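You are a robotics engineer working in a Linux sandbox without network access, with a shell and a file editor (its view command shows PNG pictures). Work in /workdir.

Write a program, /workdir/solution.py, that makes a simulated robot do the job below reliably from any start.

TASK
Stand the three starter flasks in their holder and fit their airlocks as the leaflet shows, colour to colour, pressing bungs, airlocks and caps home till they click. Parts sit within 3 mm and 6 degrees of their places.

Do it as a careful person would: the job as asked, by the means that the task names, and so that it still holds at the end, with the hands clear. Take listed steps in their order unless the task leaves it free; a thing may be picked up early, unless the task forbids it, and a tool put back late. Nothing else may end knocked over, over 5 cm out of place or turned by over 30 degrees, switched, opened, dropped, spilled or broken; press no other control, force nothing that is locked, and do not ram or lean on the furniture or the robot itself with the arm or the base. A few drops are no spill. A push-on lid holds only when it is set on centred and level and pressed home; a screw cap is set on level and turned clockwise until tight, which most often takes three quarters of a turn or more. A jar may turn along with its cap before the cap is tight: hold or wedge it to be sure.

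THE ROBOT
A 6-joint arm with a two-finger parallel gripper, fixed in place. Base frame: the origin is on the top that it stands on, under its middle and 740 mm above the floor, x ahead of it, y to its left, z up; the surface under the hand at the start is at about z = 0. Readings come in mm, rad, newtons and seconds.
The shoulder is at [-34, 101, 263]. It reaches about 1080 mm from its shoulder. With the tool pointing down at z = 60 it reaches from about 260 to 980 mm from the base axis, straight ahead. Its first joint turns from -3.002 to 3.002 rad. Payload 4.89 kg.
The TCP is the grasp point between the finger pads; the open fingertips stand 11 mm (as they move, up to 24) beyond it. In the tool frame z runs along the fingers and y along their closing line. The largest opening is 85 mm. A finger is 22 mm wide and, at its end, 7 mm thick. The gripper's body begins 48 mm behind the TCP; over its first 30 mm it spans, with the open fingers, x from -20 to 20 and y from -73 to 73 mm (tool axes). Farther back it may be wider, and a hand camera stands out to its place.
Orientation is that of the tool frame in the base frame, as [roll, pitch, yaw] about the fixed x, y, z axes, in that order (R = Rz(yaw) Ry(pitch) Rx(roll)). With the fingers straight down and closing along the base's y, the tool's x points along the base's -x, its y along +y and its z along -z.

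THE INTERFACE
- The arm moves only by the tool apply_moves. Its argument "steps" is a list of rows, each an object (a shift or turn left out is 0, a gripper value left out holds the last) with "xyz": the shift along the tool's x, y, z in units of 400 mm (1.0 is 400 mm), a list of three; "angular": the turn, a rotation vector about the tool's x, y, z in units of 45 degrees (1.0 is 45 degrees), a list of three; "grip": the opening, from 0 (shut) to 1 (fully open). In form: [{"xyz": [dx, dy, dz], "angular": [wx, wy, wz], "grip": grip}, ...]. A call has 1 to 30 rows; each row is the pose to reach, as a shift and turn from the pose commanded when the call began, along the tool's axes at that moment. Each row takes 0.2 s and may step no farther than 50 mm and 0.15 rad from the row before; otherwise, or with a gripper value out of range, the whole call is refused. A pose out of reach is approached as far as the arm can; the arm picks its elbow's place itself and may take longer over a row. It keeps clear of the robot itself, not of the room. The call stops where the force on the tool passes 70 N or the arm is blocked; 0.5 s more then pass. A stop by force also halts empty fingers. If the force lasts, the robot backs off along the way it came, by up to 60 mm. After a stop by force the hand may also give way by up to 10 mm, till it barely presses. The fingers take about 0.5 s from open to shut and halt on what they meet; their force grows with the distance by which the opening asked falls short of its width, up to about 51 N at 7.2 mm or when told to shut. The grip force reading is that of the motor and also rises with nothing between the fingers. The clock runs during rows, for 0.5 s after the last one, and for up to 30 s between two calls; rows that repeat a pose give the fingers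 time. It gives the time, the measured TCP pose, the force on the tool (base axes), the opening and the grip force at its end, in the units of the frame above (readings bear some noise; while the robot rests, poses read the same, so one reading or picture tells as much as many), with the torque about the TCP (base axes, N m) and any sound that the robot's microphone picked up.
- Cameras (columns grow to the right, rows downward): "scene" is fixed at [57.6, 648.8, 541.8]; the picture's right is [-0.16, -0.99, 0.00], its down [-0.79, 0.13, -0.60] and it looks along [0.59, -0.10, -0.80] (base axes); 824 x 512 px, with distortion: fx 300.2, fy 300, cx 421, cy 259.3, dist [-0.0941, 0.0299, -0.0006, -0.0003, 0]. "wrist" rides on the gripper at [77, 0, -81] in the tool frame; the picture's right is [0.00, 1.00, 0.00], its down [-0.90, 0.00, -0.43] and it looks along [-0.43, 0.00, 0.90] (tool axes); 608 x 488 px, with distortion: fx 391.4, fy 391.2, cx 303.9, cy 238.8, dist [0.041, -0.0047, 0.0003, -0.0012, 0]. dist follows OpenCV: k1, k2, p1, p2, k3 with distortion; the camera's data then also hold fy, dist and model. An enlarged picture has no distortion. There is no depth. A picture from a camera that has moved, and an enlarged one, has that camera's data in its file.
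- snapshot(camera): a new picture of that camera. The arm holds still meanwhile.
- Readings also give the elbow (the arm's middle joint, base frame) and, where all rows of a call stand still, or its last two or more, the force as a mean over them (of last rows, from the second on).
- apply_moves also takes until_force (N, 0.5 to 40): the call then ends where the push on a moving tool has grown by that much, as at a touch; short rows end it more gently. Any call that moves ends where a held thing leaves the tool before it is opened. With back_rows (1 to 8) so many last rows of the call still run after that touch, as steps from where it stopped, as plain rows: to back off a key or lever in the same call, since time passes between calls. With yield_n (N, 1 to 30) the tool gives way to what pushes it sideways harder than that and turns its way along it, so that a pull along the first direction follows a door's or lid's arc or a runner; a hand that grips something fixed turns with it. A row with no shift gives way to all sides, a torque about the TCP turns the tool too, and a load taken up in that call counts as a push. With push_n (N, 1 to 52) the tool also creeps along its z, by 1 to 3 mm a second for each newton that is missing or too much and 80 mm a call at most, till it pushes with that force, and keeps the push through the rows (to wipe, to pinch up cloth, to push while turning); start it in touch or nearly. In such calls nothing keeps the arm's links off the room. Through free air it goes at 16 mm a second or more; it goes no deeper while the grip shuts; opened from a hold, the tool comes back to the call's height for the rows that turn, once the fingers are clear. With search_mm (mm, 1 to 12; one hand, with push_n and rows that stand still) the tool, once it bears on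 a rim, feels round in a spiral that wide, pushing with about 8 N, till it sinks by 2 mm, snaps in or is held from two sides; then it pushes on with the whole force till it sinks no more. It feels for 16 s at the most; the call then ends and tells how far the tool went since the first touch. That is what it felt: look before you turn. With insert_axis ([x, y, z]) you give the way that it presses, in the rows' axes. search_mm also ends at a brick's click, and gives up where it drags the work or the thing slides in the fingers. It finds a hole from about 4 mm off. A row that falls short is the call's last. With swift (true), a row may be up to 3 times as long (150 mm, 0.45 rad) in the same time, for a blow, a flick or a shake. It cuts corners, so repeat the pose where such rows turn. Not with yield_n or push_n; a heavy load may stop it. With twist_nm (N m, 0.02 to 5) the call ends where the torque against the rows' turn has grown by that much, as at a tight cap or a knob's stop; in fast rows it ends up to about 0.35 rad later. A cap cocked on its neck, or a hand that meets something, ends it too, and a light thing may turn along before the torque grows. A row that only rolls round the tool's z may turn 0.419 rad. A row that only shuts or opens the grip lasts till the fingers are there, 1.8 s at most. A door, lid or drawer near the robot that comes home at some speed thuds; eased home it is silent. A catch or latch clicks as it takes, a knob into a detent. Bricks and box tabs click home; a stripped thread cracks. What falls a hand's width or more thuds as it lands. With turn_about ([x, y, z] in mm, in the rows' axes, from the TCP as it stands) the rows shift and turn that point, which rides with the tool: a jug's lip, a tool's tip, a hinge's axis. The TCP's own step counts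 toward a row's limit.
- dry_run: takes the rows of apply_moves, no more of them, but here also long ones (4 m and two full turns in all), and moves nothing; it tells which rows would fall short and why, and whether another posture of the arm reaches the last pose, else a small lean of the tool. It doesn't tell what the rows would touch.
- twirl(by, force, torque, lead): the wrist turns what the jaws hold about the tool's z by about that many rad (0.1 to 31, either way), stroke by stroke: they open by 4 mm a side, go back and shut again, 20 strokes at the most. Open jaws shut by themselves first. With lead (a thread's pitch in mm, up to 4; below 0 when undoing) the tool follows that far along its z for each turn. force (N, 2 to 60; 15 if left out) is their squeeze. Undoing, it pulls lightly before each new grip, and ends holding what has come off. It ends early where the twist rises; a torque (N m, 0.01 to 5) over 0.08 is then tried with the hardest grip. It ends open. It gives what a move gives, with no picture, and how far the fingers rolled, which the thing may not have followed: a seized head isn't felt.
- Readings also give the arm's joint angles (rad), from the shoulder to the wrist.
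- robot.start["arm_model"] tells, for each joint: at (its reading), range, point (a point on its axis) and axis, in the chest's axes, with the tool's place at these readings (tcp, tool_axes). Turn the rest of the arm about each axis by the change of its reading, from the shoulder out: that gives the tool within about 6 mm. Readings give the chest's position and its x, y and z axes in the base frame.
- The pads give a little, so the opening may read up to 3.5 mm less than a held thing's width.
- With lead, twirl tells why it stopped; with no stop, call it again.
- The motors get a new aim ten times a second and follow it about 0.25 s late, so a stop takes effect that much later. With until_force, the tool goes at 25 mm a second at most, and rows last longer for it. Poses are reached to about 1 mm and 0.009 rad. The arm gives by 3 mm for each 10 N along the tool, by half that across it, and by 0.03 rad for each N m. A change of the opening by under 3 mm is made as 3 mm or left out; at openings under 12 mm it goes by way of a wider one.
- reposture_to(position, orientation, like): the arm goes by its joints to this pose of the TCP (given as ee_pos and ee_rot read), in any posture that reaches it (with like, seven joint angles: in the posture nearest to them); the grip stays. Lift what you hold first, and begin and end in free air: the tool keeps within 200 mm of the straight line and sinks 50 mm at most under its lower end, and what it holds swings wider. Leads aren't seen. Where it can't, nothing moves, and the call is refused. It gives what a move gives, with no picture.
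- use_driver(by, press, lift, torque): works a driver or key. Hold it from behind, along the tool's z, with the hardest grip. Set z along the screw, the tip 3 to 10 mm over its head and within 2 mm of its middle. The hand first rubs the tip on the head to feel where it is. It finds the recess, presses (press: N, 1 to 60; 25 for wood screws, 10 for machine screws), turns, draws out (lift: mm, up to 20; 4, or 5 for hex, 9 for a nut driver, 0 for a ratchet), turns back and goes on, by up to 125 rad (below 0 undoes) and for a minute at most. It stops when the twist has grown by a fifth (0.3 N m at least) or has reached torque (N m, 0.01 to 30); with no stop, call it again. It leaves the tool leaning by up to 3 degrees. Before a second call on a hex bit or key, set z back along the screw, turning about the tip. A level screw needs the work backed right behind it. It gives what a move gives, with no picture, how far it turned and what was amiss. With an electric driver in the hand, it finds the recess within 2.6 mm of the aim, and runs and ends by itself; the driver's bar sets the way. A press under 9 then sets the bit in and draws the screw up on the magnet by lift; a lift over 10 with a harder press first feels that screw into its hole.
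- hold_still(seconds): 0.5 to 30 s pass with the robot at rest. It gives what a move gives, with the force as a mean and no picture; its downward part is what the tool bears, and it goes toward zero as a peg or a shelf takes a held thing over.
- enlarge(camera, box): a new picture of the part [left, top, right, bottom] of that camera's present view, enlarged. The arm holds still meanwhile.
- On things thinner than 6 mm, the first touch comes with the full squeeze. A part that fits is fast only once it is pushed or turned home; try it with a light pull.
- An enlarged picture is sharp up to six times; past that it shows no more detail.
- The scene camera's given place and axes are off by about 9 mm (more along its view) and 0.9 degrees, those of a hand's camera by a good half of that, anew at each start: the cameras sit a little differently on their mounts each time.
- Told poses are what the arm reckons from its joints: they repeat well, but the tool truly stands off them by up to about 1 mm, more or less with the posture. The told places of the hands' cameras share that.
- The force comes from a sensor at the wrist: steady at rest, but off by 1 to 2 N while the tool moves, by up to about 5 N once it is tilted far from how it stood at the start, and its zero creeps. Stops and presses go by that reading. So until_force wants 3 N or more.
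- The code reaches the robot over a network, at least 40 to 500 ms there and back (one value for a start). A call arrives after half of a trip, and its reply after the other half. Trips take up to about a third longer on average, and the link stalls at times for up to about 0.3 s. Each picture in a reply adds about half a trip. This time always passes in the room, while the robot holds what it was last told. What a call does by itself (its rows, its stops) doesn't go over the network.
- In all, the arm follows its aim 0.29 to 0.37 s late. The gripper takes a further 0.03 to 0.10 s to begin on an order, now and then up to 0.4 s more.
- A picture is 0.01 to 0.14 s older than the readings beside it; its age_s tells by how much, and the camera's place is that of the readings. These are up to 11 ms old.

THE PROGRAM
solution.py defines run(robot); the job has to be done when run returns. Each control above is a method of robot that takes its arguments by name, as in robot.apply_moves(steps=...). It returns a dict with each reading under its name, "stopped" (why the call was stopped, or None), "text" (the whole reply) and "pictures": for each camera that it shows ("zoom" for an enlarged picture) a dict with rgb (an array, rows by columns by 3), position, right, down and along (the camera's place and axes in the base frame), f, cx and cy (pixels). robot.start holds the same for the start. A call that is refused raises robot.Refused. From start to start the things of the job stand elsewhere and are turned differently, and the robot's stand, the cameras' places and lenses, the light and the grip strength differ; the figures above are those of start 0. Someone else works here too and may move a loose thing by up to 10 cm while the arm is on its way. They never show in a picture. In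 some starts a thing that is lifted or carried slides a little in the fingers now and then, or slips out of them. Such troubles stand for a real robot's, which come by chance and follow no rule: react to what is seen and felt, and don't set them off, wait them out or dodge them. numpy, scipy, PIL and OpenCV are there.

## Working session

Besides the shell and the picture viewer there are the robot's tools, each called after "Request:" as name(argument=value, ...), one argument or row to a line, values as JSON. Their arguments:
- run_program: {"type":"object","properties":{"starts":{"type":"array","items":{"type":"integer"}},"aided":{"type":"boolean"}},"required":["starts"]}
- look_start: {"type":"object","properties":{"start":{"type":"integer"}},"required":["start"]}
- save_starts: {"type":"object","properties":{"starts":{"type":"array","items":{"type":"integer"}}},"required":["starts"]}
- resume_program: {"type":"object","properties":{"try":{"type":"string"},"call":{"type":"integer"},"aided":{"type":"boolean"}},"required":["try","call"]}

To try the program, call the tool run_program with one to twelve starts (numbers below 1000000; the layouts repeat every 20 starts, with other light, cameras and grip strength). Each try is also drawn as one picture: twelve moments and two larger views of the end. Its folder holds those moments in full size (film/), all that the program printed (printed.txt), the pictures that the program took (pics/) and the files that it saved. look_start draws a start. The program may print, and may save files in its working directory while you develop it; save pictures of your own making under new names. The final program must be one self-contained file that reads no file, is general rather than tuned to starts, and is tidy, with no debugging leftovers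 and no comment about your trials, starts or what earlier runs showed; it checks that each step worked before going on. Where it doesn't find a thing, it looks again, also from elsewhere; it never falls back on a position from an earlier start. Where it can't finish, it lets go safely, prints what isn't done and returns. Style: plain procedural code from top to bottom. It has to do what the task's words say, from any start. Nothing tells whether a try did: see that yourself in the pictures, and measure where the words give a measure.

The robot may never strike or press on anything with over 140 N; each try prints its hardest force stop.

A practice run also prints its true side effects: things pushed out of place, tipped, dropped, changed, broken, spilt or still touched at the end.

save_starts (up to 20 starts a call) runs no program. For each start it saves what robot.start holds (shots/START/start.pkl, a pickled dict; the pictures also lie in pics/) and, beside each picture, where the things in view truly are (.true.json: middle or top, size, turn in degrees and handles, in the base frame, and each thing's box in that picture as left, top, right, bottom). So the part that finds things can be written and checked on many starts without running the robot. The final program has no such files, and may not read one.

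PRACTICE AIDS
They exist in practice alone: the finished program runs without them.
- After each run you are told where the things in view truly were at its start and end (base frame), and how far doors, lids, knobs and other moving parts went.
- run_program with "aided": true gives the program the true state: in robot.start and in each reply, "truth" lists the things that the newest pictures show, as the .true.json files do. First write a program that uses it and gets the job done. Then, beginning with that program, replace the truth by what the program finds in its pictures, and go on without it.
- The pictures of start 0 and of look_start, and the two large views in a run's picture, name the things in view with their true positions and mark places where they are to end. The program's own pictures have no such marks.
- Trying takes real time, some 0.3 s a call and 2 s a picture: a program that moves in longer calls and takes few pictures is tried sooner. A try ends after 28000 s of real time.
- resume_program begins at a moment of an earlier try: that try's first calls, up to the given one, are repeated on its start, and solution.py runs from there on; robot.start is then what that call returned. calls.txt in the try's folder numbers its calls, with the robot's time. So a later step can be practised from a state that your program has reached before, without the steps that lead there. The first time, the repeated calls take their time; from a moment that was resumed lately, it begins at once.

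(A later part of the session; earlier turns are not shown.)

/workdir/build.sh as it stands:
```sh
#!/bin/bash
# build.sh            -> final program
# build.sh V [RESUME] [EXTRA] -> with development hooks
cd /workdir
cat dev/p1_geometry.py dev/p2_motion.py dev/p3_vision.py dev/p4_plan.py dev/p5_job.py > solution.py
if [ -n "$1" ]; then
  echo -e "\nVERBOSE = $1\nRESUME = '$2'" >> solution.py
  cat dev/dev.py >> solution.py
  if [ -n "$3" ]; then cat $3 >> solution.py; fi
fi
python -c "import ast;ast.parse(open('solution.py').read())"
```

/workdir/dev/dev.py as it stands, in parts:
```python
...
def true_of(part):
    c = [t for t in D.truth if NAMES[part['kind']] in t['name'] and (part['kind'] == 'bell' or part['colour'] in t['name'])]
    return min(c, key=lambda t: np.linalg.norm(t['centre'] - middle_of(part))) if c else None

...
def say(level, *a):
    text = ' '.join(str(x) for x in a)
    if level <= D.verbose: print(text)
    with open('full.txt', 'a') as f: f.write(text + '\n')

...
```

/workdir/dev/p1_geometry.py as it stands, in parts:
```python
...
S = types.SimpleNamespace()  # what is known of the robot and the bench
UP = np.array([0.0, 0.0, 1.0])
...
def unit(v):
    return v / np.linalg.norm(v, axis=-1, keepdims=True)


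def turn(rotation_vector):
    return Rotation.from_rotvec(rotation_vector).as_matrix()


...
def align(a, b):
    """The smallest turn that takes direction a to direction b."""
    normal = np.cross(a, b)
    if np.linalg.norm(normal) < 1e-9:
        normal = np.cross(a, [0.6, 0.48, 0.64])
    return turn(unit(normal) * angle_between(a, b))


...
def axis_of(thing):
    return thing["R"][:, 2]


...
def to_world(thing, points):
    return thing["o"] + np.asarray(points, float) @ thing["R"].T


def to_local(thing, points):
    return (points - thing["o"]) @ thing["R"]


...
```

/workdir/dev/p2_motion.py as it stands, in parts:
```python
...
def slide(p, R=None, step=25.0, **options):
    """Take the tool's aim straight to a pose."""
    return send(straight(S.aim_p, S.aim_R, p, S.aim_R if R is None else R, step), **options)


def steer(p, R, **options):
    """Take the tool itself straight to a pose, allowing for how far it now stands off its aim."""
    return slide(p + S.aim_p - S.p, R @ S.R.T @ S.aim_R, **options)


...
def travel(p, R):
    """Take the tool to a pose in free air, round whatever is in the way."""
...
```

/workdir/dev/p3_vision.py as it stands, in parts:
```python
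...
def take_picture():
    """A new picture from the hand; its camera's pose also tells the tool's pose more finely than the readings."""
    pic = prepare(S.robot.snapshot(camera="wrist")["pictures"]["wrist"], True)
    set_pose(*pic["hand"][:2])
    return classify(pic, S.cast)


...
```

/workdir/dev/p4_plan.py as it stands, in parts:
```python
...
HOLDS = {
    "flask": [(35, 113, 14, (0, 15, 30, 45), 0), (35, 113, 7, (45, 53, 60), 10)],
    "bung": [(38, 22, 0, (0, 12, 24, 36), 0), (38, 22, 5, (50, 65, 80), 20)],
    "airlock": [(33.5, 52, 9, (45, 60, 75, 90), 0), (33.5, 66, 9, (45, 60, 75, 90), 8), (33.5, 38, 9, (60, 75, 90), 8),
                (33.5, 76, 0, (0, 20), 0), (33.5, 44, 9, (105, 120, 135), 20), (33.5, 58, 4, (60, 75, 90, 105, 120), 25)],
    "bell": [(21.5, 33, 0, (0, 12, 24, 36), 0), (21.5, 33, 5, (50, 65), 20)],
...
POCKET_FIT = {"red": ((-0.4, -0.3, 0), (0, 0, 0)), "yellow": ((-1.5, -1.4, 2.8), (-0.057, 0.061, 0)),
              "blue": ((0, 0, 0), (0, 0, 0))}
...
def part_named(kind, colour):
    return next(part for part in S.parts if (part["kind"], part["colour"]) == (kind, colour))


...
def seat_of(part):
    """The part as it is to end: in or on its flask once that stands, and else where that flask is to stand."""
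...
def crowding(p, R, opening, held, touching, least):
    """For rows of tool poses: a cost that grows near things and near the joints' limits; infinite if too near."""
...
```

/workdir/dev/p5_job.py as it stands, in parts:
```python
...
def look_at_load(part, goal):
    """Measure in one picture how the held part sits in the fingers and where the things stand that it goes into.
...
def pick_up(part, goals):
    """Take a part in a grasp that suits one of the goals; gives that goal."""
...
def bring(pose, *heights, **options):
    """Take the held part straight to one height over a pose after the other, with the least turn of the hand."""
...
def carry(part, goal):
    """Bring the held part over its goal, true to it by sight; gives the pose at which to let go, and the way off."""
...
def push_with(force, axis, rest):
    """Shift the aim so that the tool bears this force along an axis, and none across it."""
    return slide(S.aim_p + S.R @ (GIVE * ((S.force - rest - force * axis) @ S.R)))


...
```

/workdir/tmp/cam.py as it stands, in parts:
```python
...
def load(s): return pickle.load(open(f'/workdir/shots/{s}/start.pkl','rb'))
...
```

Request:
resume_program(
  try="051_start48",
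  call=41,
  aided=true,
)

```text
start 48: the program ran to its end; ended at 338 s after 163 calls; force stops 0; side effects: st flask yellow is still touched; picture: runs/057_start48/film.png
truly, at the start (base frame, mm): red taped flask middle [379.0, 250.0, 70.0], turned 128.0 degrees; white airlock bell middle [457.0, 625.0, 21.0], turned -138.0 degrees; yellow taped flask middle [366.0, 503.0, 70.0], turned -70.0 degrees; white airlock bell middle [252.0, 796.0, 21.0], turned -71.0 degrees; blue taped flask middle [161.0, 291.0, 70.0], turned 110.0 degrees; white airlock bell middle [155.0, 526.0, 21.0], turned -86.0 degrees; red bung middle [138.0, 661.0, 16.0], turned 129.0 degrees; red banded airlock middle [-11.0, 883.0, 17.0], turned 166.0 degrees; red dust cap middle [60.0, 650.0, 6.0], turned 88.0 degrees; yellow bung middle [467.0, 899.0, 16.0], turned 46.0 degrees; yellow banded airlock middle [160.0, 779.0, 17.0], turned 161.0 degrees; yellow dust cap middle [411.0, 824.0, 6.0], turned -69.0 degrees; blue bung middle [82.0, 495.0, 16.0], turned -35.0 degrees; blue banded airlock middle [420.0, 728.0, 17.0], turned -93.0 degrees; blue dust cap middle [374.0, 642.0, 6.0], turned 82.0 degrees; long dip tube middle [305.0, -108.0, 128.0], turned 90.0 degrees
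truly, at the end (base frame, mm): white airlock bell middle [457.0, 625.0, 21.0], turned -138.0 degrees; yellow taped flask middle [240.0, 540.0, 110.0], turned 14.0 degrees; white airlock bell middle [252.0, 796.0, 21.0], turned -71.0 degrees; blue taped flask middle [241.0, 648.0, 76.0], turned 32.0 degrees; white airlock bell middle [155.0, 526.0, 21.0], turned -86.0 degrees; red bung middle [138.0, 661.0, 16.0], turned 129.0 degrees; red banded airlock middle [-11.0, 883.0, 17.0], turned 166.0 degrees; red dust cap middle [60.0, 650.0, 6.0], turned 88.0 degrees; yellow bung middle [467.0, 899.0, 16.0], turned 46.0 degrees; yellow banded airlock middle [160.0, 779.0, 17.0], turned 161.0 degrees; yellow dust cap middle [411.0, 824.0, 6.0], turned -69.0 degrees; blue bung middle [82.0, 495.0, 16.0], turned -35.0 degrees; blue banded airlock middle [420.0, 728.0, 17.0], turned -93.0 degrees; blue dust cap middle [374.0, 642.0, 6.0], turned 82.0 degrees; airlock leaflet middle [-82.0, 572.0, 133.0], turned 89.0 degrees; airlock stand middle [76.0, 845.0, 18.0], turned 90.0 degrees
 0.0 amp 0.56 best 14.7 rms 0.39
    [ 0.5  2.5  4.5  6.5  8.5 10.5 12.5 14.5 16.5 18.5 20.5  0. ]
    [1.7 1.6 1.2 0.7 0.5 0.4 0.4 0.4 0.2 0.2 0.1 0.7]
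    [14.2 11.7 15.  13.4 12.4 13.1 11.7 11.  12.5 10.1 10.4 12.5]
    [-0.6 -0.4 -0.7 -0.1  0.3  0.4  0.2  0.3 -0.3 -0.5 -0.3 -0.5]
    [4.3 4.1 4.4 4.3 4.  3.9 4.  4.  4.2 4.3 4.1 4.3]
2.5 2.5 2 free slip 0.0 amp 0.09 best 3.6 rms 0.17
    [ 7.5  9.5 11.5 13.5 15.5 17.5 19.5 21.5  1.   3.   5.   7. ]
    [2.4 2.5 2.3 2.1 2.4 2.4 2.5 2.3 2.3 1.9 2.2 2.3]
    [ 8.6 11.7  9.6  8.8 10.1 10.3 10.9  9.8  9.3  8.8  9.4  8.8]
    [-0.6 -0.4 -0.3 -0.1 -0.2 -0.7 -0.7 -0.9 -1.  -1.1 -1.  -0.8]
    [2.3 2.2 2.3 2.2 2.2 2.5 2.4 2.5 2.4 2.5 2.5 2.5]
0 0 0 free slip 0.0 amp 0.18 best 9.5 rms 0.17
    [15.5 17.5 19.5 21.5  1.   3.   5.   7.   9.  11.  13.  15. ]
    [3.9 4.  4.1 4.  3.9 3.7 3.6 3.7 3.8 3.7 3.6 3.4]
    [ 9.6 10.2  9.8  9.3 10.1  7.5  8.   8.8  9.9  8.6  9.3  7.4]
    [ 0.5  0.1  0.1 -0.  -0.3 -0.5 -0.5 -0.5 -0.4 -0.1  0.1  0.3]
    [-0.2  0.  -0.1 -0.   0.   0.1  0.1  0.1  0.   0.  -0.  -0.1]
2.5 2.5 2 touch slip 0.0 amp 0.48 best 3.5 rms 0.92
    [ 8.  10.  12.  14.  16.  18.  20.  22.   1.5  3.5  5.5  7.5]
    [3.3 4.2 3.1 4.1 2.7 4.8 4.6 2.2 2.3 3.9 2.3 3.7]
    [ 0.5 -0.3 -0.7  0.  -0.5 -0.4 -0.4 -0.2  0.   0.  -0.4 -0.1]
    [-0.7 -1.5 -0.5 -1.4 -0.5 -2.1 -1.8 -0.3 -0.4 -2.3 -0.6 -0.8]
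    [2.1 2.2 2.  2.3 2.1 2.4 2.3 2.3 2.  2.6 2.3 1.8]
2.5 1.0 2 free slip 0.0 amp 0.17 best 19.9 rms 0.20
    [ 0.5  2.5  4.5  6.5  8.5 10.5 12.5 14.5 16.5 18.5 20.5  0. ]
    [1.3 1.2 1.2 1.8 1.8 1.6 1.5 1.1 1.3 1.4 1.4 1.4]
    [ 8.7  6.7 10.1  9.1  8.3  8.   8.8  5.7  8.2  8.3  8.4  7.8]
    [-0.9 -1.2 -1.1 -1.  -0.9 -0.6 -0.5 -0.4 -0.7 -0.8 -1.  -1. ]
    [2.8 2.8 2.8 2.6 2.5 2.6 2.6 2.6 2.7 2.7 2.8 2.7]
3.2 4 3 free slip 0.0 amp 1.10 best 22.3 rms 0.66
    [ 7.5  9.5 11.5 13.5 15.5 17.5 19.5 21.5  1.   3.   5.   7. ]
    [4.4 4.2 4.4 4.2 2.2 2.3 2.5 2.3 2.2 1.9 2.3 2.5]
    [19.  17.9 18.6 19.4 12.3 12.  12.8 12.9 13.5 11.7 12.4 13.8]
    [-2.7 -2.6 -2.8 -2.5 -1.6 -1.5 -1.9 -2.  -2.  -1.9 -1.8 -1.7]
    [3.  3.1 3.1 3.  2.9 2.7 2.9 2.9 3.  2.8 2.7 2.8]
0 0 0 touch slip 0.0 amp 1.02 best 14.6 rms 0.75
    [14.5 16.5 18.5 20.5  0.   2.   4.   6.   8.  10.  12.  14. ]
    [4.2 6.1 6.2 7.3 6.8 6.7 8.2 7.1 7.  6.8 5.2 6.4]
    [ 0.6  0.1  0.8  0.2 -0.3  1.   0.2  0.2  0.4 -0.3  0.3  0.1]
    [-0.2  1.7  1.1  1.9  1.7  1.4  2.9  1.9  1.8  2.1  0.9  2.2]
    [ 0.2 -0.5 -0.2 -0.4 -0.5 -0.1 -0.7 -0.5 -0.3 -0.6 -0.2 -0.5]
```

```bash
cd /workdir; for r in runs/051_*; do echo "$r $(grep 'END yellow' $r/full.txt | cut -c1-120) | $(grep 'done.*yellow flask' $r/full.txt | tail -1 | sed 's/.*tilt \(.*\) err.*true/\1 true/')"; done; for s in 46 44 53; do echo "== $s"; awk '/== fit yellow flask/{f=1} f{print} /done.*yellow flask/{if(f)exit}' runs/051_start$s/full.txt | cut -c1-170 | tail -15; done
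```

```text
runs/051_start40 END yellow tilt 4 [5.0, 152.0] centre in holder [ 3.9  2.5 78. ] est [ 2.9  2.4 78.1] | 4.9 true tilt 4 z [5.0, 152.0]]
runs/051_start41 END yellow tilt 5 [5.0, 152.0] centre in holder [ 2.   2.6 79. ] est [ 3.4  2.1 77.8] | 4.9 true tilt 5 z [5.0, 152.0]]
runs/051_start43 END yellow tilt 4 [5.0, 152.0] centre in holder [ 3.1  2.2 78. ] est [ 3.2  1.4 77.8] | 4.3 true tilt 5 z [5.0, 152.0]]
runs/051_start44 END yellow tilt 5 [4.0, 153.0] centre in holder [ 4.   2.2 79. ] est [ 3.1  1.5 78.9] | 4.4 true tilt 5 z [4.0, 153.0]]
runs/051_start45 END yellow tilt 4 [5.0, 152.0] centre in holder [ 4.8  0.9 78. ] est [ 3.8  0.9 78. ] | 3.8 true tilt 5 z [5.0, 152.0]]
runs/051_start46 END yellow tilt 5 [4.0, 153.0] centre in holder [ 2.9  3.3 79. ] est [ 3.5  2.5 78.2] | 2.9 true tilt 6 z [4.0, 154.0]]
runs/051_start48 END yellow tilt 4 [5.0, 151.0] centre in holder [ 3.5  2.5 78. ] est [ 4.3  1.2 77.6] | 4.5 true tilt 5 z [5.0, 152.0]]
runs/051_start50 END yellow tilt 4 [5.0, 152.0] centre in holder [ 2.7  3.1 78. ] est [ 3.5  2.8 78.4] | 4.0 true tilt 5 z [5.0, 152.0]]
runs/051_start53 END yellow tilt 5 [4.0, 153.0] centre in holder [ 3.6  2.1 79. ] est [ 3.4  1.  78.4] | 4.1 true tilt 6 z [4.0, 154.0]]
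runs/051_start55 END yellow tilt 4 [4.0, 153.0] centre in holder [ 2.4  2.3 78. ] est [ 3.3  1.2 78.8] | 4.4 true tilt 5 z [4.0, 153.0]]
runs/051_start58 END yellow tilt 5 [4.0, 153.0] centre in holder [ 3.6  2.6 79. ] est [ 2.8  1.4 78.9] | 4.8 true tilt 5 z [4.0, 153.0]]
runs/051_start59 END yellow tilt 4 [4.0, 153.0] centre in holder [ 4.4  1.8 78. ] est [ 3.   1.2 78.6] | 4.5 true tilt 5 z [4.0, 153.0]]
== 46
  load 63: shift [-0.1 -0.  -1.7] turn [ 0.2  0.3 -0.1] [yellow flask est [137.6 543.4 126.2] tilt 5.1 err [ 0.6 -1.6  1.2] true tilt 5 z [50.0, 200.0]]
    64 t131.3 n2  p [136.8 548.2 165. ] off [ 0.2 -0.9 -0.5] F [-0.5 -0.4 -3.1] T [0.08, -0.08, -0.02] w 35.2 h [143.9 541.4  29.1]  
    65 t133.0 n3 {'until_force': 5} p [137.3 546.9 153. ] off [0. 0. 0.] F [ 0.  -0.1 -3.5] T [0.03, 0.0, -0.01] w 35.2 h [142.8 539.2  17. ]  stopped in row 3: the force
    66 t133.9 n1  p [137.1 546.8 149.2] off [-0.1 -0.2  0.2] F [-0.2 -0.3 -3.5] T [0.03, -0.05, -0.03] w 35.2 h [142.6 539.1  13.2]  
    67 t134.8 n1  p [136.9 547.3 146.8] off [0.  0.1 5.8] F [ 0.1 -3.3  9.1] T [-0.04, -0.17, -0.01] w 34.9 h [142.8 539.6  10.9]  
    68 t137.3 n9  p [137.  548.2 146.8] off [0.2 1.3 5.8] F [ 1.1 -0.1 10.8] T [-0.13, 0.08, 0.16] w 34.9 h [142.6 541.7  10.8]  
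    69 t139.6 n8  p [136.9 547.8 146.8] off [0.1 0.7 5.8] F [ 0.7 -0.5  9.9] T [0.1, -0.01, 0.02] w 34.9 h [142.8 540.8  10.8]  
    70 t141.9 n8  p [136.9 547.9 146.6] off [0.  0.7 5.6] F [ 1.1 -1.8  9.7] T [0.0, 0.01, -0.03] w 34.9 h [142.2 540.8  10.6]  
    71 t144.2 n8  p [136.5 547.8 146.8] off [-0.4  0.4  5.8] F [-1.  -0.8 11.1] T [-0.11, 0.01, 0.01] w 34.9 h [141.8 540.1  10.8]  
    72 t146.6 n8  p [136.9 547.7 146.5] off [0.  0.5 5.5] F [-1.3 -1.6  9.8] T [0.06, 0.23, 0.01] w 34.9 h [141.2 540.4  10.5]  
  settled 72 height 1.92
    73 t147.5 n1  p [136.6 547.1 146.6] off [-0.5  0.3  0.9] F [-1.5  1.8 -0.1] T [0.22, -0.01, 0.01] w 34.9 h [141.3 540.4  10.6]  
    74 t148.6 n1  p [136.5 546.1 146.1] off [-0.6 -0.7  0.4] F [-0.4  0.  -0.3] T [-0.01, -0.07, -0.02] w 53.2  
    75 t150.3 n5  p [147.  539.5 215.2] off [-0.6 -0.4  0.6] F [ 0.1  0.3 -0.7] T [-0.04, 0.0, -0.01] w 53.2  
  done NO CLICK [yellow flask est [139.4 542.5  77.7] tilt 2.9 err [ 0.4 -0.5 -1.3] true tilt 6 z [4.0, 154.0]]
== 44
  load 62: shift [-0.1  0.1 -1.7] turn [-0.   0.3 -0. ] [yellow flask est [ 754.  -262.1  125.5] tilt 4.5 err [0.  0.9 1.5] true tilt 5 z [50.0, 198.0]]
    63 t136.7 n2  p [ 752.7 -264.8  164.2] off [ 0.3 -0.4 -0.1] F [-0.3  0.  -2.2] T [0.0, 0.0, 0.01] w 34.8 h [ 760.6 -256.9   30.3]  
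    64 t138.9 n3 {'until_force': 5} p [ 753.  -263.   145.3] off [0. 0. 0.] F [ 1.1  0.  -0.9] T [0.12, 0.04, 0.01] w 34.8 h [ 761.1 -254.7   11.4]  stopped in row 3: the
    65 t140.0 n1  p [ 753.2 -262.7  145.3] off [-0.3  0.1  3.5] F [-0.1  0.6  6.7] T [0.59, 0.39, 0.08] w 34.8 h [ 761.1 -254.7   11.4]  
    66 t141.1 n1  p [ 753.7 -262.4  145.3] off [-0.2 -0.1  7.9] F [-3.   0.4 14.5] T [0.34, 0.39, 0.08] w 34.8 h [ 761.3 -254.8   11.3]  
    67 t143.8 n9  p [ 753.7 -263.3  144.1] off [-0.2 -1.   6.7] F [-3.8 -1.  11.8] T [0.16, 0.37, 0.06] w 34.8 h [ 761.1 -255.6   10.1]  
    68 t146.4 n8  p [ 753.6 -262.7  144.4] off [-0.3 -0.4  7. ] F [-2.9  0.7 13.9] T [0.38, 0.29, 0.0] w 34.8 h [ 761.3 -254.9   10.4]  
    69 t148.9 n8  p [ 753.4 -262.5  144.9] off [-0.6 -0.2  7.5] F [-5.   2.7 13.7] T [0.3, 0.37, -1.14] w 35.2 h [ 760.9 -254.4   11. ]  
    70 t151.4 n8  p [ 753.2 -262.9  145.6] off [-0.8 -0.7  8.2] F [-8.   0.9 12. ] T [0.21, 0.23, -0.9] w 35.6 h [ 760.5 -254.9   11.6]  
    71 t154.1 n9  p [ 752.7 -263.4  145.3] off [-1.2 -1.1  7.9] F [-5.9  0.4 14. ] T [0.33, 0.2, 0.03] w 35.6 h [ 760.7 -255.6   11.4]  
  settled 71 height 2.62
    72 t155.3 n1  p [ 751.7 -262.7  145.2] off [-0.9 -0.3  1.7] F [-1.3 -2.4  2.3] T [0.1, -0.08, 0.0] w 35.6 h [ 760.5 -255.6   11.3]  
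    73 t157.0 n1  p [ 751.6 -262.5  145.2] off [-1.  -0.1  1.7] F [-0.1 -0.6 -0.2] T [0.1, -0.01, 0.01] w 53.2  
    74 t159.0 n5  p [ 748.4 -266.1  213.5] off [0.1 0.3 0.2] F [ 0.1 -0.3 -0.3] T [0.01, 0.01, -0.01] w 53.2  
  done NO CLICK [yellow flask est [ 756.4 -258.9   78.5] tilt 4.4 err [-0.6  0.1 -0.5] true tilt 5 z [4.0, 153.0]]
== 53
  load 47: shift [-0.5  0.2 -1.5] turn [-0.   0.3  0. ] [yellow flask est [ 493.7 -187.5  126.6] tilt 5.1 err [-0.3 -0.5  1.6] true tilt 5 z [50.0, 200.0]]
    48 t100.5 n2  p [ 495.2 -189.3  166.1] off [-0.2  0.1  0.7] F [ 0.4 -0.2 -1.1] T [-0.03, 0.1, 0.02] w 34.8 h [ 490.  -193.8   29.8]  
    49 t102.4 n3 {'until_force': 5} p [ 494.1 -190.5  148.6] off [0. 0. 0.] F [ 1.  -1.6 -1.7] T [-0.1, 0.0, 0.05] w 34.8 h [ 488.4 -195.8   12.4]  stopped in row 3: the 
    50 t103.3 n1  p [ 494.3 -190.6  146.5] off [-0.2 -0.3  1.6] F [ 1.  -2.9  3.4] T [-0.23, -0.06, 0.1] w 34.8 h [ 488.8 -195.8   10.3]  
    51 t104.2 n1  p [ 494.3 -191.5  146.6] off [-0.8 -1.3  7.1] F [-0.6 -0.8 17.6] T [-0.09, 0.07, 0.29] w 34.8 h [ 489.  -195.9   10.3]  
    52 t106.7 n9  p [ 495.  -190.1  146.8] off [ 0.2 -0.2  7.3] F [ 2.7 -1.  17.1] T [0.26, 0.18, 0.2] w 34.8 h [ 490.5 -194.7   10.5]  
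    53 t109.0 n8  p [ 495.1 -190.4  146.4] off [ 0.1 -0.3  6.9] F [ 0.7  1.5 16.4] T [-0.13, -0.25, -0.12] w 34.8 h [ 490.2 -194.2   10.1]  
    54 t111.3 n8  p [ 495.6 -190.7  146.4] off [ 0.5 -0.4  6.9] F [ 2.3  3.3 18.6] T [0.09, 0.15, 0.0] w 34.8 h [ 489.8 -193.7   10.1]  
    55 t113.6 n8  p [ 495.9 -190.2  146.5] off [0.6 0.2 7. ] F [ 2.2  2.6 18.8] T [0.21, 0.07, 0.0] w 34.8 h [ 489.6 -193.9   10.2]  
    56 t115.9 n8  p [ 495.5 -190.3  146.4] off [ 0.4 -0.1  6.9] F [ 0.9  1.9 17.7] T [0.48, -0.13, 0.04] w 34.8 h [ 489.8 -193.3   10.1]  
  settled 56 height 1.48
    57 t116.8 n1  p [ 494.8 -190.1  146.6] off [0.3 0.8 0.8] F [3.7 1.  2.2] T [0.21, -0.18, 0.07] w 34.8 h [ 489.7 -193.9   10.3]  
    58 t118.3 n1  p [ 494.9 -190.1  146.6] off [0.4 0.8 0.8] F [ 0.9 -0.5  1.3] T [0.01, 0.14, 0.06] w 53.2  
    59 t120.0 n5  p [ 476.3 -215.2  209.1] off [-0.6 -0.  -0. ] F [ 0.7 -0.3  1. ] T [0.04, 0.09, 0.03] w 53.2  
  done NO CLICK [yellow flask est [ 493.  -191.9   78.4] tilt 4.1 err [-1.  -0.9 -0.6] true tilt 6 z [4.0, 154.0]]
```

```bash
cd /workdir; python - <<'E'
import pickle,numpy as np
o=pickle.load(open('runs/052_start48/probe.pkl','rb'))
for c in ('yellow','red','blue'):
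    P=np.array([r[2:] for r in o if r[0]==c and r[1]==8.5])
    out=[]
    for k in range(8):
        a=k*np.pi/4; d=P[:,1]*np.cos(a)+P[:,2]*np.sin(a)+11
        out.append(np.sort(d)[-3:].round(1))
    print(c,[list(map(float,x)) for x in out])
E
cat > tmp/x_tuck.py <<'E'

def experiment():
    np.set_printoptions(precision=2)
    part = part_named('flask', 'yellow')
    H = S.holder
    HOLDS['flask'] = [(35, 105, 14, (0,), 0)]
    pick_up(part, [seat_of(part)])
    n = H['R'] @ np.array([0.707, 0.707, 0])
    POCKET_FIT['yellow'] = ((-1.1, -1.1, 2.7), (-0.055, 0.055, 0))
    seat, place = carry(part, seat_of(part))
    def spin_by(a):
        T = turn(a * axis_of(part))
        slide(part['o'] + T @ (S.aim_p - part['o']), T @ S.aim_R)
    cur = np.arctan2(np.cross(S.R[:, 1], n) @ UP, S.R[:, 1] @ n)
    cur = (cur + np.pi / 2) % np.pi - np.pi / 2
    spin_by(cur)
    take_picture()
    spin_by(np.radians((13.5 - (true_of(part)['yaw'] - 90) + 11.25) % 22.5 - 11.25 - 3))
    look_at_load(part, seat)
    centre = to_world(H, (0, 0, 6))
    for k in range(4):
        bring(seat, 21)
        rest, T0 = S.force, np.array(S.reply['torque'])
        bring(seat, 3)
        off_p, off_R = S.aim_p - S.p, S.R.T @ S.aim_R
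        def go(base, top, z, tag):
            axis = unit(135 * UP + (top - base) * n)
            R = align(axis_of(part), axis) @ S.R
            slide(centre + base * n + z * UP - R @ S.grasp['o'] + off_p, R @ off_R)
            take_picture(); t = true_of(part)
            F, T = S.force - rest, np.array(S.reply['torque']) - T0
            say(0, k, tag, (base, top, z), 'bottom %.2f %.2f' % ((part['o'] - centre) @ n, (part['o'] - centre)[2]), 'tilt %.2f' % np.degrees(axis_of(part) @ n), 'F %.1f %.1f' % (F @ n, F[2]), 'T %.2f' % (T @ np.cross(UP, n)), 'w', S.width, 'true', to_local(H, np.array(t['centre'])).round(1), t['tilt'], t['foot_top_z'], (t['yaw'] - 90) % 22.5)
        go(2, 9, 4, 'a'); go(6, 9, 4, 'b'); go(6, 8, 0, 'c'); go(7, 6, -2, 'd'); go(8, 3, -4, 'e'); go(8, 0, -5, 'f'); go(0, 6, 2, 'g')
        slide(S.aim_p + 30 * UP)
        spin_by(np.radians(2))
        look_at_load(part, seat)
E
./build.sh 0 /workdir/runs/051_start48/log/c0041.pkl tmp/x_tuck.py
```

```text
yellow [[44.3, 44.4, 44.5], [41.7, 42.0, 42.3], [45.5, 45.7, 45.7], [42.4, 42.5, 43.1], [44.7, 44.7, 44.9], [41.2, 41.5, 42.4], [43.7, 43.7, 43.8], [41.6, 42.4, 44.2]]
red [[44.7, 44.7, 44.7], [43.9, 44.8, 44.9], [45.3, 45.4, 45.5], [43.3, 43.7, 44.9], [44.8, 44.9, 44.9], [46.5, 48.0, 48.2], [43.4, 43.4, 43.7], [46.9, 48.0, 48.0]]
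blue [[44.2, 44.4, 44.5], [43.6, 44.0, 44.3], [45.8, 46.0, 46.0], [43.4, 43.4, 44.2], [44.3, 44.5, 44.6], [42.2, 43.3, 44.4], [44.0, 44.1, 44.1], [41.5, 42.1, 42.8]]
```

Request:
resume_program(
  try="051_start48",
  call=41,
  aided=true,
)

```text
start 48: the program ran to its end; ended at 151 s after 88 calls; force stops 0; side effects: st flask yellow is still touched; picture: runs/058_start48/film.png
truly, at the start (base frame, mm): red taped flask middle [379.0, 250.0, 70.0], turned 128.0 degrees; white airlock bell middle [457.0, 625.0, 21.0], turned -138.0 degrees; yellow taped flask middle [366.0, 503.0, 70.0], turned -70.0 degrees; white airlock bell middle [252.0, 796.0, 21.0], turned -71.0 degrees; blue taped flask middle [161.0, 291.0, 70.0], turned 110.0 degrees; white airlock bell middle [155.0, 526.0, 21.0], turned -86.0 degrees; red bung middle [138.0, 661.0, 16.0], turned 129.0 degrees; red banded airlock middle [-11.0, 883.0, 17.0], turned 166.0 degrees; red dust cap middle [60.0, 650.0, 6.0], turned 88.0 degrees; yellow bung middle [467.0, 899.0, 16.0], turned 46.0 degrees; yellow banded airlock middle [160.0, 779.0, 17.0], turned 161.0 degrees; yellow dust cap middle [411.0, 824.0, 6.0], turned -69.0 degrees; blue bung middle [82.0, 495.0, 16.0], turned -35.0 degrees; blue banded airlock middle [420.0, 728.0, 17.0], turned -93.0 degrees; blue dust cap middle [374.0, 642.0, 6.0], turned 82.0 degrees; long dip tube middle [305.0, -108.0, 128.0], turned 90.0 degrees
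truly, at the end (base frame, mm): white airlock bell middle [457.0, 625.0, 21.0], turned -138.0 degrees; yellow taped flask middle [240.0, 542.0, 108.0], turned 16.0 degrees; white airlock bell middle [252.0, 796.0, 21.0], turned -71.0 degrees; blue taped flask middle [241.0, 648.0, 76.0], turned 32.0 degrees; white airlock bell middle [155.0, 526.0, 21.0], turned -86.0 degrees; red bung middle [138.0, 661.0, 16.0], turned 129.0 degrees; red banded airlock middle [-11.0, 883.0, 17.0], turned 166.0 degrees; red dust cap middle [60.0, 650.0, 6.0], turned 88.0 degrees; yellow bung middle [467.0, 899.0, 16.0], turned 46.0 degrees; yellow banded airlock middle [160.0, 779.0, 17.0], turned 161.0 degrees; yellow dust cap middle [411.0, 824.0, 6.0], turned -69.0 degrees; blue banded airlock middle [420.0, 728.0, 17.0], turned -93.0 degrees; blue dust cap middle [374.0, 642.0, 6.0], turned 82.0 degrees; airlock leaflet middle [-82.0, 572.0, 133.0], turned 89.0 degrees; airlock stand middle [76.0, 845.0, 18.0], turned 90.0 degrees
 bottom 4.65 3.52 tilt 0.27 F 18.3 18.1 T 2.18 w 37.6 true [ 1.5  1.5 80. ] 3 [7.0, 153.0] 11.0
0 g (0, 6, 2) bottom 0.13 3.53 tilt 2.46 F 1.9 2.5 T 0.13 w 36.0 true [ 1.5  2.5 80. ] 3 [7.0, 153.0] 11.0
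1 a (2, 9, 4) bottom -0.55 3.52 tilt 3.65 F -2.0 1.2 T 0.36 w 36.0 true [ 2.5  2.5 79. ] 4 [5.0, 153.0] 13.0
1 b (6, 9, 4) bottom -0.13 3.32 tilt 3.41 F -2.8 -0.4 T 0.33 w 36.0 true [ 2.5  2.5 79. ] 4 [5.0, 153.0] 13.0
1 c (6, 8, 0) bottom -0.17 3.14 tilt 3.31 F -2.1 9.0 T 1.17 w 36.0 true [ 2.5  2.5 79. ] 4 [5.0, 153.0] 13.0
1 d (7, 6, -2) bottom 0.07 3.43 tilt 3.05 F 3.7 13.4 T 1.89 w 36.0 true [ 2.5  2.5 79. ] 4 [5.0, 153.0] 13.0
1 e (8, 3, -4) bottom 2.14 3.09 tilt 1.92 F 11.3 15.0 T 2.38 w 36.8 true [ 2.5  2.5 79. ] 4 [6.0, 153.0] 13.0
1 f (8, 0, -5) bottom 4.29 2.75 tilt 0.64 F 17.0 15.5 T 2.17 w 37.6 true [ 2.5  2.5 80. ] 3 [6.0, 153.0] 13.0
1 g (0, 6, 2) bottom -0.41 3.13 tilt 2.86 F 2.2 2.5 T 0.11 w 36.0 true [ 1.5  2.5 80. ] 3 [6.0, 153.0] 13.0
2 a (2, 9, 4) bottom -0.86 4.39 tilt 3.95 F -2.4 1.2 T 0.45 w 36.0 true [ 2.5  2.5 80. ] 4 [6.0, 154.0] 15.0
2 b (6, 9, 4) bottom -0.67 3.47 tilt 3.34 F -4.6 0.5 T 0.68 w 36.0 true [ 2.5  2.5 79. ] 4 [6.0, 153.0] 15.0
2 c (6, 8, 0) bottom -0.46 3.42 tilt 3.25 F -2.5 9.3 T 1.40 w 36.0 true [ 2.5  2.5 79. ] 4 [6.0, 153.0] 15.0
2 d (7, 6, -2) bottom -0.18 3.34 tilt 2.98 F 3.3 13.9 T 1.99 w 36.0 true [ 2.5  2.5 79. ] 4 [6.0, 153.0] 15.0
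2 e (8, 3, -4) bottom 1.73 2.94 tilt 1.83 F 10.6 16.4 T 2.45 w 36.8 true [ 2.5  1.5 80. ] 3 [6.0, 153.0] 14.0
2 f (8, 0, -5) bottom 3.61 3.21 tilt 0.12 F 13.6 18.9 T 2.25 w 37.2 true [ 1.5  0.5 80. ] 3 [8.0, 153.0] 14.0
2 g (0, 6, 2) bottom -0.76 2.54 tilt 2.67 F -0.2 3.0 T 0.21 w 36.0 true [ 1.5  1.5 80. ] 3 [7.0, 153.0] 14.0
3 a (2, 9, 4) bottom -0.96 3.77 tilt 3.85 F -4.5 1.2 T 0.33 w 35.6 true [ 2.5  2.5 79. ] 4 [5.0, 153.0] 15.0
3 b (6, 9, 4) bottom -1.11 3.87 tilt 3.78 F -3.7 0.3 T 1.27 w 35.6 true [ 2.5  2.5 79. ] 4 [6.0, 153.0] 15.0
3 c (6, 8, 0) bottom -0.87 3.67 tilt 3.65 F -0.9 8.9 T 1.51 w 36.0 true [ 2.5  2.5 79. ] 4 [6.0, 153.0] 15.0
3 d (7, 6, -2) bottom -0.16 3.75 tilt 3.13 F 5.7 12.9 T 2.03 w 36.0 true [ 2.5  2.5 79. ] 4 [6.0, 153.0] 15.0
3 e (8, 3, -4) bottom 1.43 3.32 tilt 1.94 F 11.3 16.7 T 2.38 w 36.8 true [ 2.5  1.5 80. ] 3 [7.0, 153.0] 15.0
3 f (8, 0, -5) bottom 3.25 3.79 tilt 0.33 F 12.4 18.6 T 2.19 w 37.2 true [ 1.5  0.5 80. ] 3 [8.0, 153.0] 15.0
3 g (0, 6, 2) bottom -0.82 3.12 tilt 2.81 F -0.4 2.8 T 0.11 w 35.6 true [ 1.5  1.5 80. ] 3 [7.0, 153.0] 14.0
```

```bash
cd /workdir; grep -v '^    ' runs/058_start48/full.txt | cut -c1-200
```

```text
  plan yellow flask: lean -0 lowest 105 cost 0+54 open 53 away [-0. -0. 70.]
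  look 43: moved 0.9 [yellow flask est [366.16 503.84  70.  ] tilt 0.0 err [ 0.16  0.84 -0.  ] true tilt 0 z [0.0, 140.0]]
  load 49: shift [ 0.   -0.04 -0.85] turn [-0.02  0.15 -0.01] [yellow flask est [236.37 546.61 124.  ] tilt 4.4 err [0.37 0.61 1.  ] true tilt 4 z [50.0, 197.0]]
  load 53: shift [-0.08  0.05 -0.05] turn [0.02 0.12 0.01] [yellow flask est [236.7  547.34 124.8 ] tilt 4.6 err [-0.3   0.34  0.8 ] true tilt 5 z [50.0, 199.0]]
0 a (2, 9, 4) bottom -1.36 4.40 tilt 3.90 F -3.6 0.0 T 0.37 w 36.0 true [ 1.5  2.5 80. ] 4 [6.0, 154.0] 11.0
0 b (6, 9, 4) bottom -0.72 4.46 tilt 3.45 F -6.3 0.2 T 1.05 w 36.0 true [ 1.5  2.5 80. ] 4 [6.0, 153.0] 11.0
0 c (6, 8, 0) bottom -0.15 4.32 tilt 3.23 F -4.4 8.4 T 1.19 w 36.0 true [ 1.5  2.5 80. ] 4 [6.0, 153.0] 11.0
0 d (7, 6, -2) bottom 0.57 4.25 tilt 2.67 F 1.6 13.2 T 1.68 w 36.0 true [ 1.5  2.5 80. ] 4 [6.0, 153.0] 11.0
0 e (8, 3, -4) bottom 2.86 3.64 tilt 1.45 F 12.7 16.3 T 2.37 w 36.8 true [ 1.5  2.5 80. ] 4 [6.0, 153.0] 11.0
0 f (8, 0, -5) bottom 4.65 3.52 tilt 0.27 F 18.3 18.1 T 2.18 w 37.6 true [ 1.5  1.5 80. ] 3 [7.0, 153.0] 11.0
0 g (0, 6, 2) bottom 0.13 3.53 tilt 2.46 F 1.9 2.5 T 0.13 w 36.0 true [ 1.5  2.5 80. ] 3 [7.0, 153.0] 11.0
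  load 72: shift [ 0.13 -0.18 -0.74] turn [ 0.29  0.23 -0.  ] [yellow flask est [239.99 541.88 109.13] tilt 2.8 err [-0.01 -0.12  0.13] true tilt 3 z [36.0, 182.0]]
1 a (2, 9, 4) bottom -0.55 3.52 tilt 3.65 F -2.0 1.2 T 0.36 w 36.0 true [ 2.5  2.5 79. ] 4 [5.0, 153.0] 13.0
1 b (6, 9, 4) bottom -0.13 3.32 tilt 3.41 F -2.8 -0.4 T 0.33 w 36.0 true [ 2.5  2.5 79. ] 4 [5.0, 153.0] 13.0
1 c (6, 8, 0) bottom -0.17 3.14 tilt 3.31 F -2.1 9.0 T 1.17 w 36.0 true [ 2.5  2.5 79. ] 4 [5.0, 153.0] 13.0
1 d (7, 6, -2) bottom 0.07 3.43 tilt 3.05 F 3.7 13.4 T 1.89 w 36.0 true [ 2.5  2.5 79. ] 4 [5.0, 153.0] 13.0
1 e (8, 3, -4) bottom 2.14 3.09 tilt 1.92 F 11.3 15.0 T 2.38 w 36.8 true [ 2.5  2.5 79. ] 4 [6.0, 153.0] 13.0
1 f (8, 0, -5) bottom 4.29 2.75 tilt 0.64 F 17.0 15.5 T 2.17 w 37.6 true [ 2.5  2.5 80. ] 3 [6.0, 153.0] 13.0
1 g (0, 6, 2) bottom -0.41 3.13 tilt 2.86 F 2.2 2.5 T 0.11 w 36.0 true [ 1.5  2.5 80. ] 3 [6.0, 153.0] 13.0
  load 91: shift [-0.01  0.1  -0.44] turn [ 0.14  0.08 -0.  ] [yellow flask est [240.48 541.81 108.3 ] tilt 3.0 err [0.48 0.81 0.3 ] true tilt 3 z [35.0, 181.0]]
2 a (2, 9, 4) bottom -0.86 4.39 tilt 3.95 F -2.4 1.2 T 0.45 w 36.0 true [ 2.5  2.5 80. ] 4 [6.0, 154.0] 15.0
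2 b (6, 9, 4) bottom -0.67 3.47 tilt 3.34 F -4.6 0.5 T 0.68 w 36.0 true [ 2.5  2.5 79. ] 4 [6.0, 153.0] 15.0
2 c (6, 8, 0) bottom -0.46 3.42 tilt 3.25 F -2.5 9.3 T 1.40 w 36.0 true [ 2.5  2.5 79. ] 4 [6.0, 153.0] 15.0
2 d (7, 6, -2) bottom -0.18 3.34 tilt 2.98 F 3.3 13.9 T 1.99 w 36.0 true [ 2.5  2.5 79. ] 4 [6.0, 153.0] 15.0
2 e (8, 3, -4) bottom 1.73 2.94 tilt 1.83 F 10.6 16.4 T 2.45 w 36.8 true [ 2.5  1.5 80. ] 3 [6.0, 153.0] 14.0
2 f (8, 0, -5) bottom 3.61 3.21 tilt 0.12 F 13.6 18.9 T 2.25 w 37.2 true [ 1.5  0.5 80. ] 3 [8.0, 153.0] 14.0
2 g (0, 6, 2) bottom -0.76 2.54 tilt 2.67 F -0.2 3.0 T 0.21 w 36.0 true [ 1.5  1.5 80. ] 3 [7.0, 153.0] 14.0
  load 110: shift [ 0.47  0.16 -1.74] turn [0.13 0.26 0.  ] [yellow flask est [239.69 542.45 109.15] tilt 3.1 err [-0.31  0.45  0.15] true tilt 3 z [36.0, 182.0]]
3 a (2, 9, 4) bottom -0.96 3.77 tilt 3.85 F -4.5 1.2 T 0.33 w 35.6 true [ 2.5  2.5 79. ] 4 [5.0, 153.0] 15.0
3 b (6, 9, 4) bottom -1.11 3.87 tilt 3.78 F -3.7 0.3 T 1.27 w 35.6 true [ 2.5  2.5 79. ] 4 [6.0, 153.0] 15.0
3 c (6, 8, 0) bottom -0.87 3.67 tilt 3.65 F -0.9 8.9 T 1.51 w 36.0 true [ 2.5  2.5 79. ] 4 [6.0, 153.0] 15.0
3 d (7, 6, -2) bottom -0.16 3.75 tilt 3.13 F 5.7 12.9 T 2.03 w 36.0 true [ 2.5  2.5 79. ] 4 [6.0, 153.0] 15.0
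3 e (8, 3, -4) bottom 1.43 3.32 tilt 1.94 F 11.3 16.7 T 2.38 w 36.8 true [ 2.5  1.5 80. ] 3 [7.0, 153.0] 15.0
3 f (8, 0, -5) bottom 3.25 3.79 tilt 0.33 F 12.4 18.6 T 2.19 w 37.2 true [ 1.5  0.5 80. ] 3 [8.0, 153.0] 15.0
3 g (0, 6, 2) bottom -0.82 3.12 tilt 2.81 F -0.4 2.8 T 0.11 w 35.6 true [ 1.5  1.5 80. ] 3 [7.0, 153.0] 14.0
  load 129: shift [ 0.59  0.1  -2.05] turn [ 0.05  0.38 -0.  ] [yellow flask est [239.36 541.6  109.3 ] tilt 2.7 err [-0.64 -0.4   1.3 ] true tilt 3 z [36.0, 181.0]]
```

```bash
cd /workdir; cat > tmp/x_nudge.py <<'E'

def experiment():
    np.set_printoptions(precision=2)
    part = part_named('flask', 'yellow')
    H = S.holder
    n = H['R'] @ np.array([0.707, 0.707, 0])
    def measure(tag, rest):
        take_picture(); t = true_of(part)
        F = S.force - rest
        say(0, tag, 'F %.1f %.1f' % (F @ n, F[2]), 'tip %.2f %.2f' % ((S.p + 23.7 * S.R[:, 2] - H['o']) @ n, (S.p + 23.7 * S.R[:, 2])[2]), 'true', to_local(H, np.array(t['centre'])).round(1), t['tilt'], t['foot_top_z'], (t['yaw'] - 90) % 22.5, S.reply.get('heard') or '', (S.reply['stopped'] or '')[:30])
    dip = np.radians(42)
    z = np.cos(dip) * n - np.sin(dip) * UP
    best = None
    for sign in (1, -1):
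        x = sign * np.cross(UP, n)
        for R in (np.stack([x, np.cross(z, x), z], 1), np.stack([np.cross(x, z), x, z], 1)):
            tip = H['o'] - 40 * n + 36 * UP
            p = tip - 23.7 * z
            c = crowding(np.array([p - 15 * z, p - 70 * z]), np.array([R, R]), 0, None, [part], -5).sum() + (30 if abs(R[:, 1] @ x) > 0.5 else 0)
            say(0, sign, c)
            if best is None or c < best[0]: best = c, p, R
    _, p, R = best
    S.opening = 0.0
    travel(p - 70 * z, R)
    steer(p - 20 * z, R)
    rest = S.force
    measure('free', rest)
    slide(S.aim_p + 40 * z, until_force=4)
    for angle in (30, 42):
        d = -np.cos(np.radians(angle)) * n + np.sin(np.radians(angle)) * UP
        for f in (8, 16, 24, 32, 40, 48, 55):
            push_with(f, d, rest)
            measure((angle, f), rest)
        push_with(20, d, rest); push_with(4, d, rest)
    slide(S.p - 40 * z)
    measure('free', rest)
E
./build.sh 0 /workdir/runs/051_start48/log/c0062.pkl tmp/x_nudge.py
```

```text
(no output)
```

Request:
resume_program(
  try="051_start48",
  call=62,
  aided=true,
)

```text
start 48: the program ran to its end; ended at 149 s after 38 calls; force stops 0; side effects: none; picture: runs/059_start48/film.png
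truly, at the start (base frame, mm): red taped flask middle [379.0, 250.0, 70.0], turned 128.0 degrees; white airlock bell middle [457.0, 625.0, 21.0], turned -138.0 degrees; yellow taped flask middle [366.0, 503.0, 70.0], turned -70.0 degrees; white airlock bell middle [252.0, 796.0, 21.0], turned -71.0 degrees; blue taped flask middle [161.0, 291.0, 70.0], turned 110.0 degrees; white airlock bell middle [155.0, 526.0, 21.0], turned -86.0 degrees; red bung middle [138.0, 661.0, 16.0], turned 129.0 degrees; red banded airlock middle [-11.0, 883.0, 17.0], turned 166.0 degrees; red dust cap middle [60.0, 650.0, 6.0], turned 88.0 degrees; yellow bung middle [467.0, 899.0, 16.0], turned 46.0 degrees; yellow banded airlock middle [160.0, 779.0, 17.0], turned 161.0 degrees; yellow dust cap middle [411.0, 824.0, 6.0], turned -69.0 degrees; blue bung middle [82.0, 495.0, 16.0], turned -35.0 degrees; blue banded airlock middle [420.0, 728.0, 17.0], turned -93.0 degrees; blue dust cap middle [374.0, 642.0, 6.0], turned 82.0 degrees; long dip tube middle [305.0, -108.0, 128.0], turned 90.0 degrees
truly, at the end (base frame, mm): red taped flask middle [379.0, 250.0, 70.0], turned 128.0 degrees; white airlock bell middle [457.0, 625.0, 21.0], turned -138.0 degrees; yellow taped flask middle [238.0, 542.0, 79.0], turned -55.0 degrees; white airlock bell middle [252.0, 796.0, 21.0], turned -71.0 degrees; blue taped flask middle [241.0, 648.0, 76.0], turned 32.0 degrees; white airlock bell middle [155.0, 526.0, 21.0], turned -86.0 degrees; red bung middle [138.0, 661.0, 16.0], turned 129.0 degrees; red banded airlock middle [-11.0, 883.0, 17.0], turned 166.0 degrees; red dust cap middle [60.0, 650.0, 6.0], turned 88.0 degrees; yellow bung middle [467.0, 899.0, 16.0], turned 46.0 degrees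; yellow banded airlock middle [160.0, 779.0, 17.0], turned 161.0 degrees; yellow dust cap middle [411.0, 824.0, 6.0], turned -69.0 degrees; blue bung middle [82.0, 495.0, 16.0], turned -35.0 degrees; blue banded airlock middle [420.0, 728.0, 17.0], turned -93.0 degrees; blue dust cap middle [374.0, 642.0, 6.0], turned 82.0 degrees; airlock leaflet middle [-82.0, 572.0, 133.0], turned 89.0 degrees
1 0.0
1 30.0
-1 2.2152615590009805
-1 30.0
free F 0.0 0.0 tip -56.01 49.05 true [ 2.5  3.5 78. ] 5 [5.0, 152.0] 14.5  
(30, 8) F -4.7 4.9 tip -40.53 35.19 true [ 2.5  3.5 78. ] 5 [5.0, 152.0] 14.5  
(30, 16) F -12.8 7.8 tip -40.11 34.73 true [ 2.5  3.5 78. ] 5 [5.0, 152.0] 14.5  
(30, 24) F -19.4 13.8 tip -40.15 34.65 true [ 2.5  3.5 78. ] 5 [5.0, 152.0] 14.5  
(30, 32) F -26.7 15.0 tip -40.21 34.64 true [ 2.5  3.5 78. ] 5 [5.0, 152.0] 14.5  
(30, 40) F -37.1 20.5 tip -39.99 34.67 true [ 2.5  3.5 78. ] 5 [5.0, 152.0] 14.5  
(30, 48) F -41.2 26.0 tip -39.92 34.59 true [ 2.5  3.5 78. ] 5 [5.0, 152.0] 14.5  
(30, 55) F -44.3 27.8 tip -39.74 34.65 true [ 2.5  3.5 78. ] 5 [5.0, 152.0] 14.5  
(42, 8) F -7.6 5.1 tip -39.89 34.96 true [ 1.5  4.5 79. ] 5 [4.0, 153.0] 13.5  
(42, 16) F -12.0 10.9 tip -39.89 34.79 true [ 2.5  3.5 79. ] 5 [4.0, 153.0] 13.5  
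(42, 24) F -17.3 13.3 tip -39.80 34.70 true [ 2.5  3.5 79. ] 5 [4.0, 153.0] 13.5  
(42, 32) F -22.7 21.3 tip -39.94 34.70 true [ 2.5  3.5 78. ] 5 [4.0, 153.0] 13.5  
(42, 40) F -32.0 28.6 tip -39.83 34.68 true [ 2.5  3.5 78. ] 5 [4.0, 152.0] 13.5  
(42, 48) F -36.1 31.5 tip -39.84 34.67 true [ 2.5  3.5 78. ] 5 [4.0, 152.0] 13.5  
(42, 55) F -41.5 36.2 tip -39.68 34.60 true [ 2.5  3.5 78. ] 5 [5.0, 152.0] 13.5  
free F 0.2 0.1 tip -69.59 61.46 true [ 1.5  4.5 79. ] 5 [4.0, 153.0] 12.5
```

```bash
cd /workdir; grep -v '^    ' runs/059_start48/full.txt | cut -c1-200
```

```text
1 0.0
1 30.0
-1 2.2152615590009805
-1 30.0
free F 0.0 0.0 tip -56.01 49.05 true [ 2.5  3.5 78. ] 5 [5.0, 152.0] 14.5  
(30, 8) F -4.7 4.9 tip -40.53 35.19 true [ 2.5  3.5 78. ] 5 [5.0, 152.0] 14.5  
(30, 16) F -12.8 7.8 tip -40.11 34.73 true [ 2.5  3.5 78. ] 5 [5.0, 152.0] 14.5  
(30, 24) F -19.4 13.8 tip -40.15 34.65 true [ 2.5  3.5 78. ] 5 [5.0, 152.0] 14.5  
(30, 32) F -26.7 15.0 tip -40.21 34.64 true [ 2.5  3.5 78. ] 5 [5.0, 152.0] 14.5  
(30, 40) F -37.1 20.5 tip -39.99 34.67 true [ 2.5  3.5 78. ] 5 [5.0, 152.0] 14.5  
(30, 48) F -41.2 26.0 tip -39.92 34.59 true [ 2.5  3.5 78. ] 5 [5.0, 152.0] 14.5  
(30, 55) F -44.3 27.8 tip -39.74 34.65 true [ 2.5  3.5 78. ] 5 [5.0, 152.0] 14.5  
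(42, 8) F -7.6 5.1 tip -39.89 34.96 true [ 1.5  4.5 79. ] 5 [4.0, 153.0] 13.5  
(42, 16) F -12.0 10.9 tip -39.89 34.79 true [ 2.5  3.5 79. ] 5 [4.0, 153.0] 13.5  
(42, 24) F -17.3 13.3 tip -39.80 34.70 true [ 2.5  3.5 79. ] 5 [4.0, 153.0] 13.5  
(42, 32) F -22.7 21.3 tip -39.94 34.70 true [ 2.5  3.5 78. ] 5 [4.0, 153.0] 13.5  
(42, 40) F -32.0 28.6 tip -39.83 34.68 true [ 2.5  3.5 78. ] 5 [4.0, 152.0] 13.5  
(42, 48) F -36.1 31.5 tip -39.84 34.67 true [ 2.5  3.5 78. ] 5 [4.0, 152.0] 13.5  
(42, 55) F -41.5 36.2 tip -39.68 34.60 true [ 2.5  3.5 78. ] 5 [5.0, 152.0] 13.5  
free F 0.2 0.1 tip -69.59 61.46 true [ 1.5  4.5 79. ] 5 [4.0, 153.0] 12.5  
```

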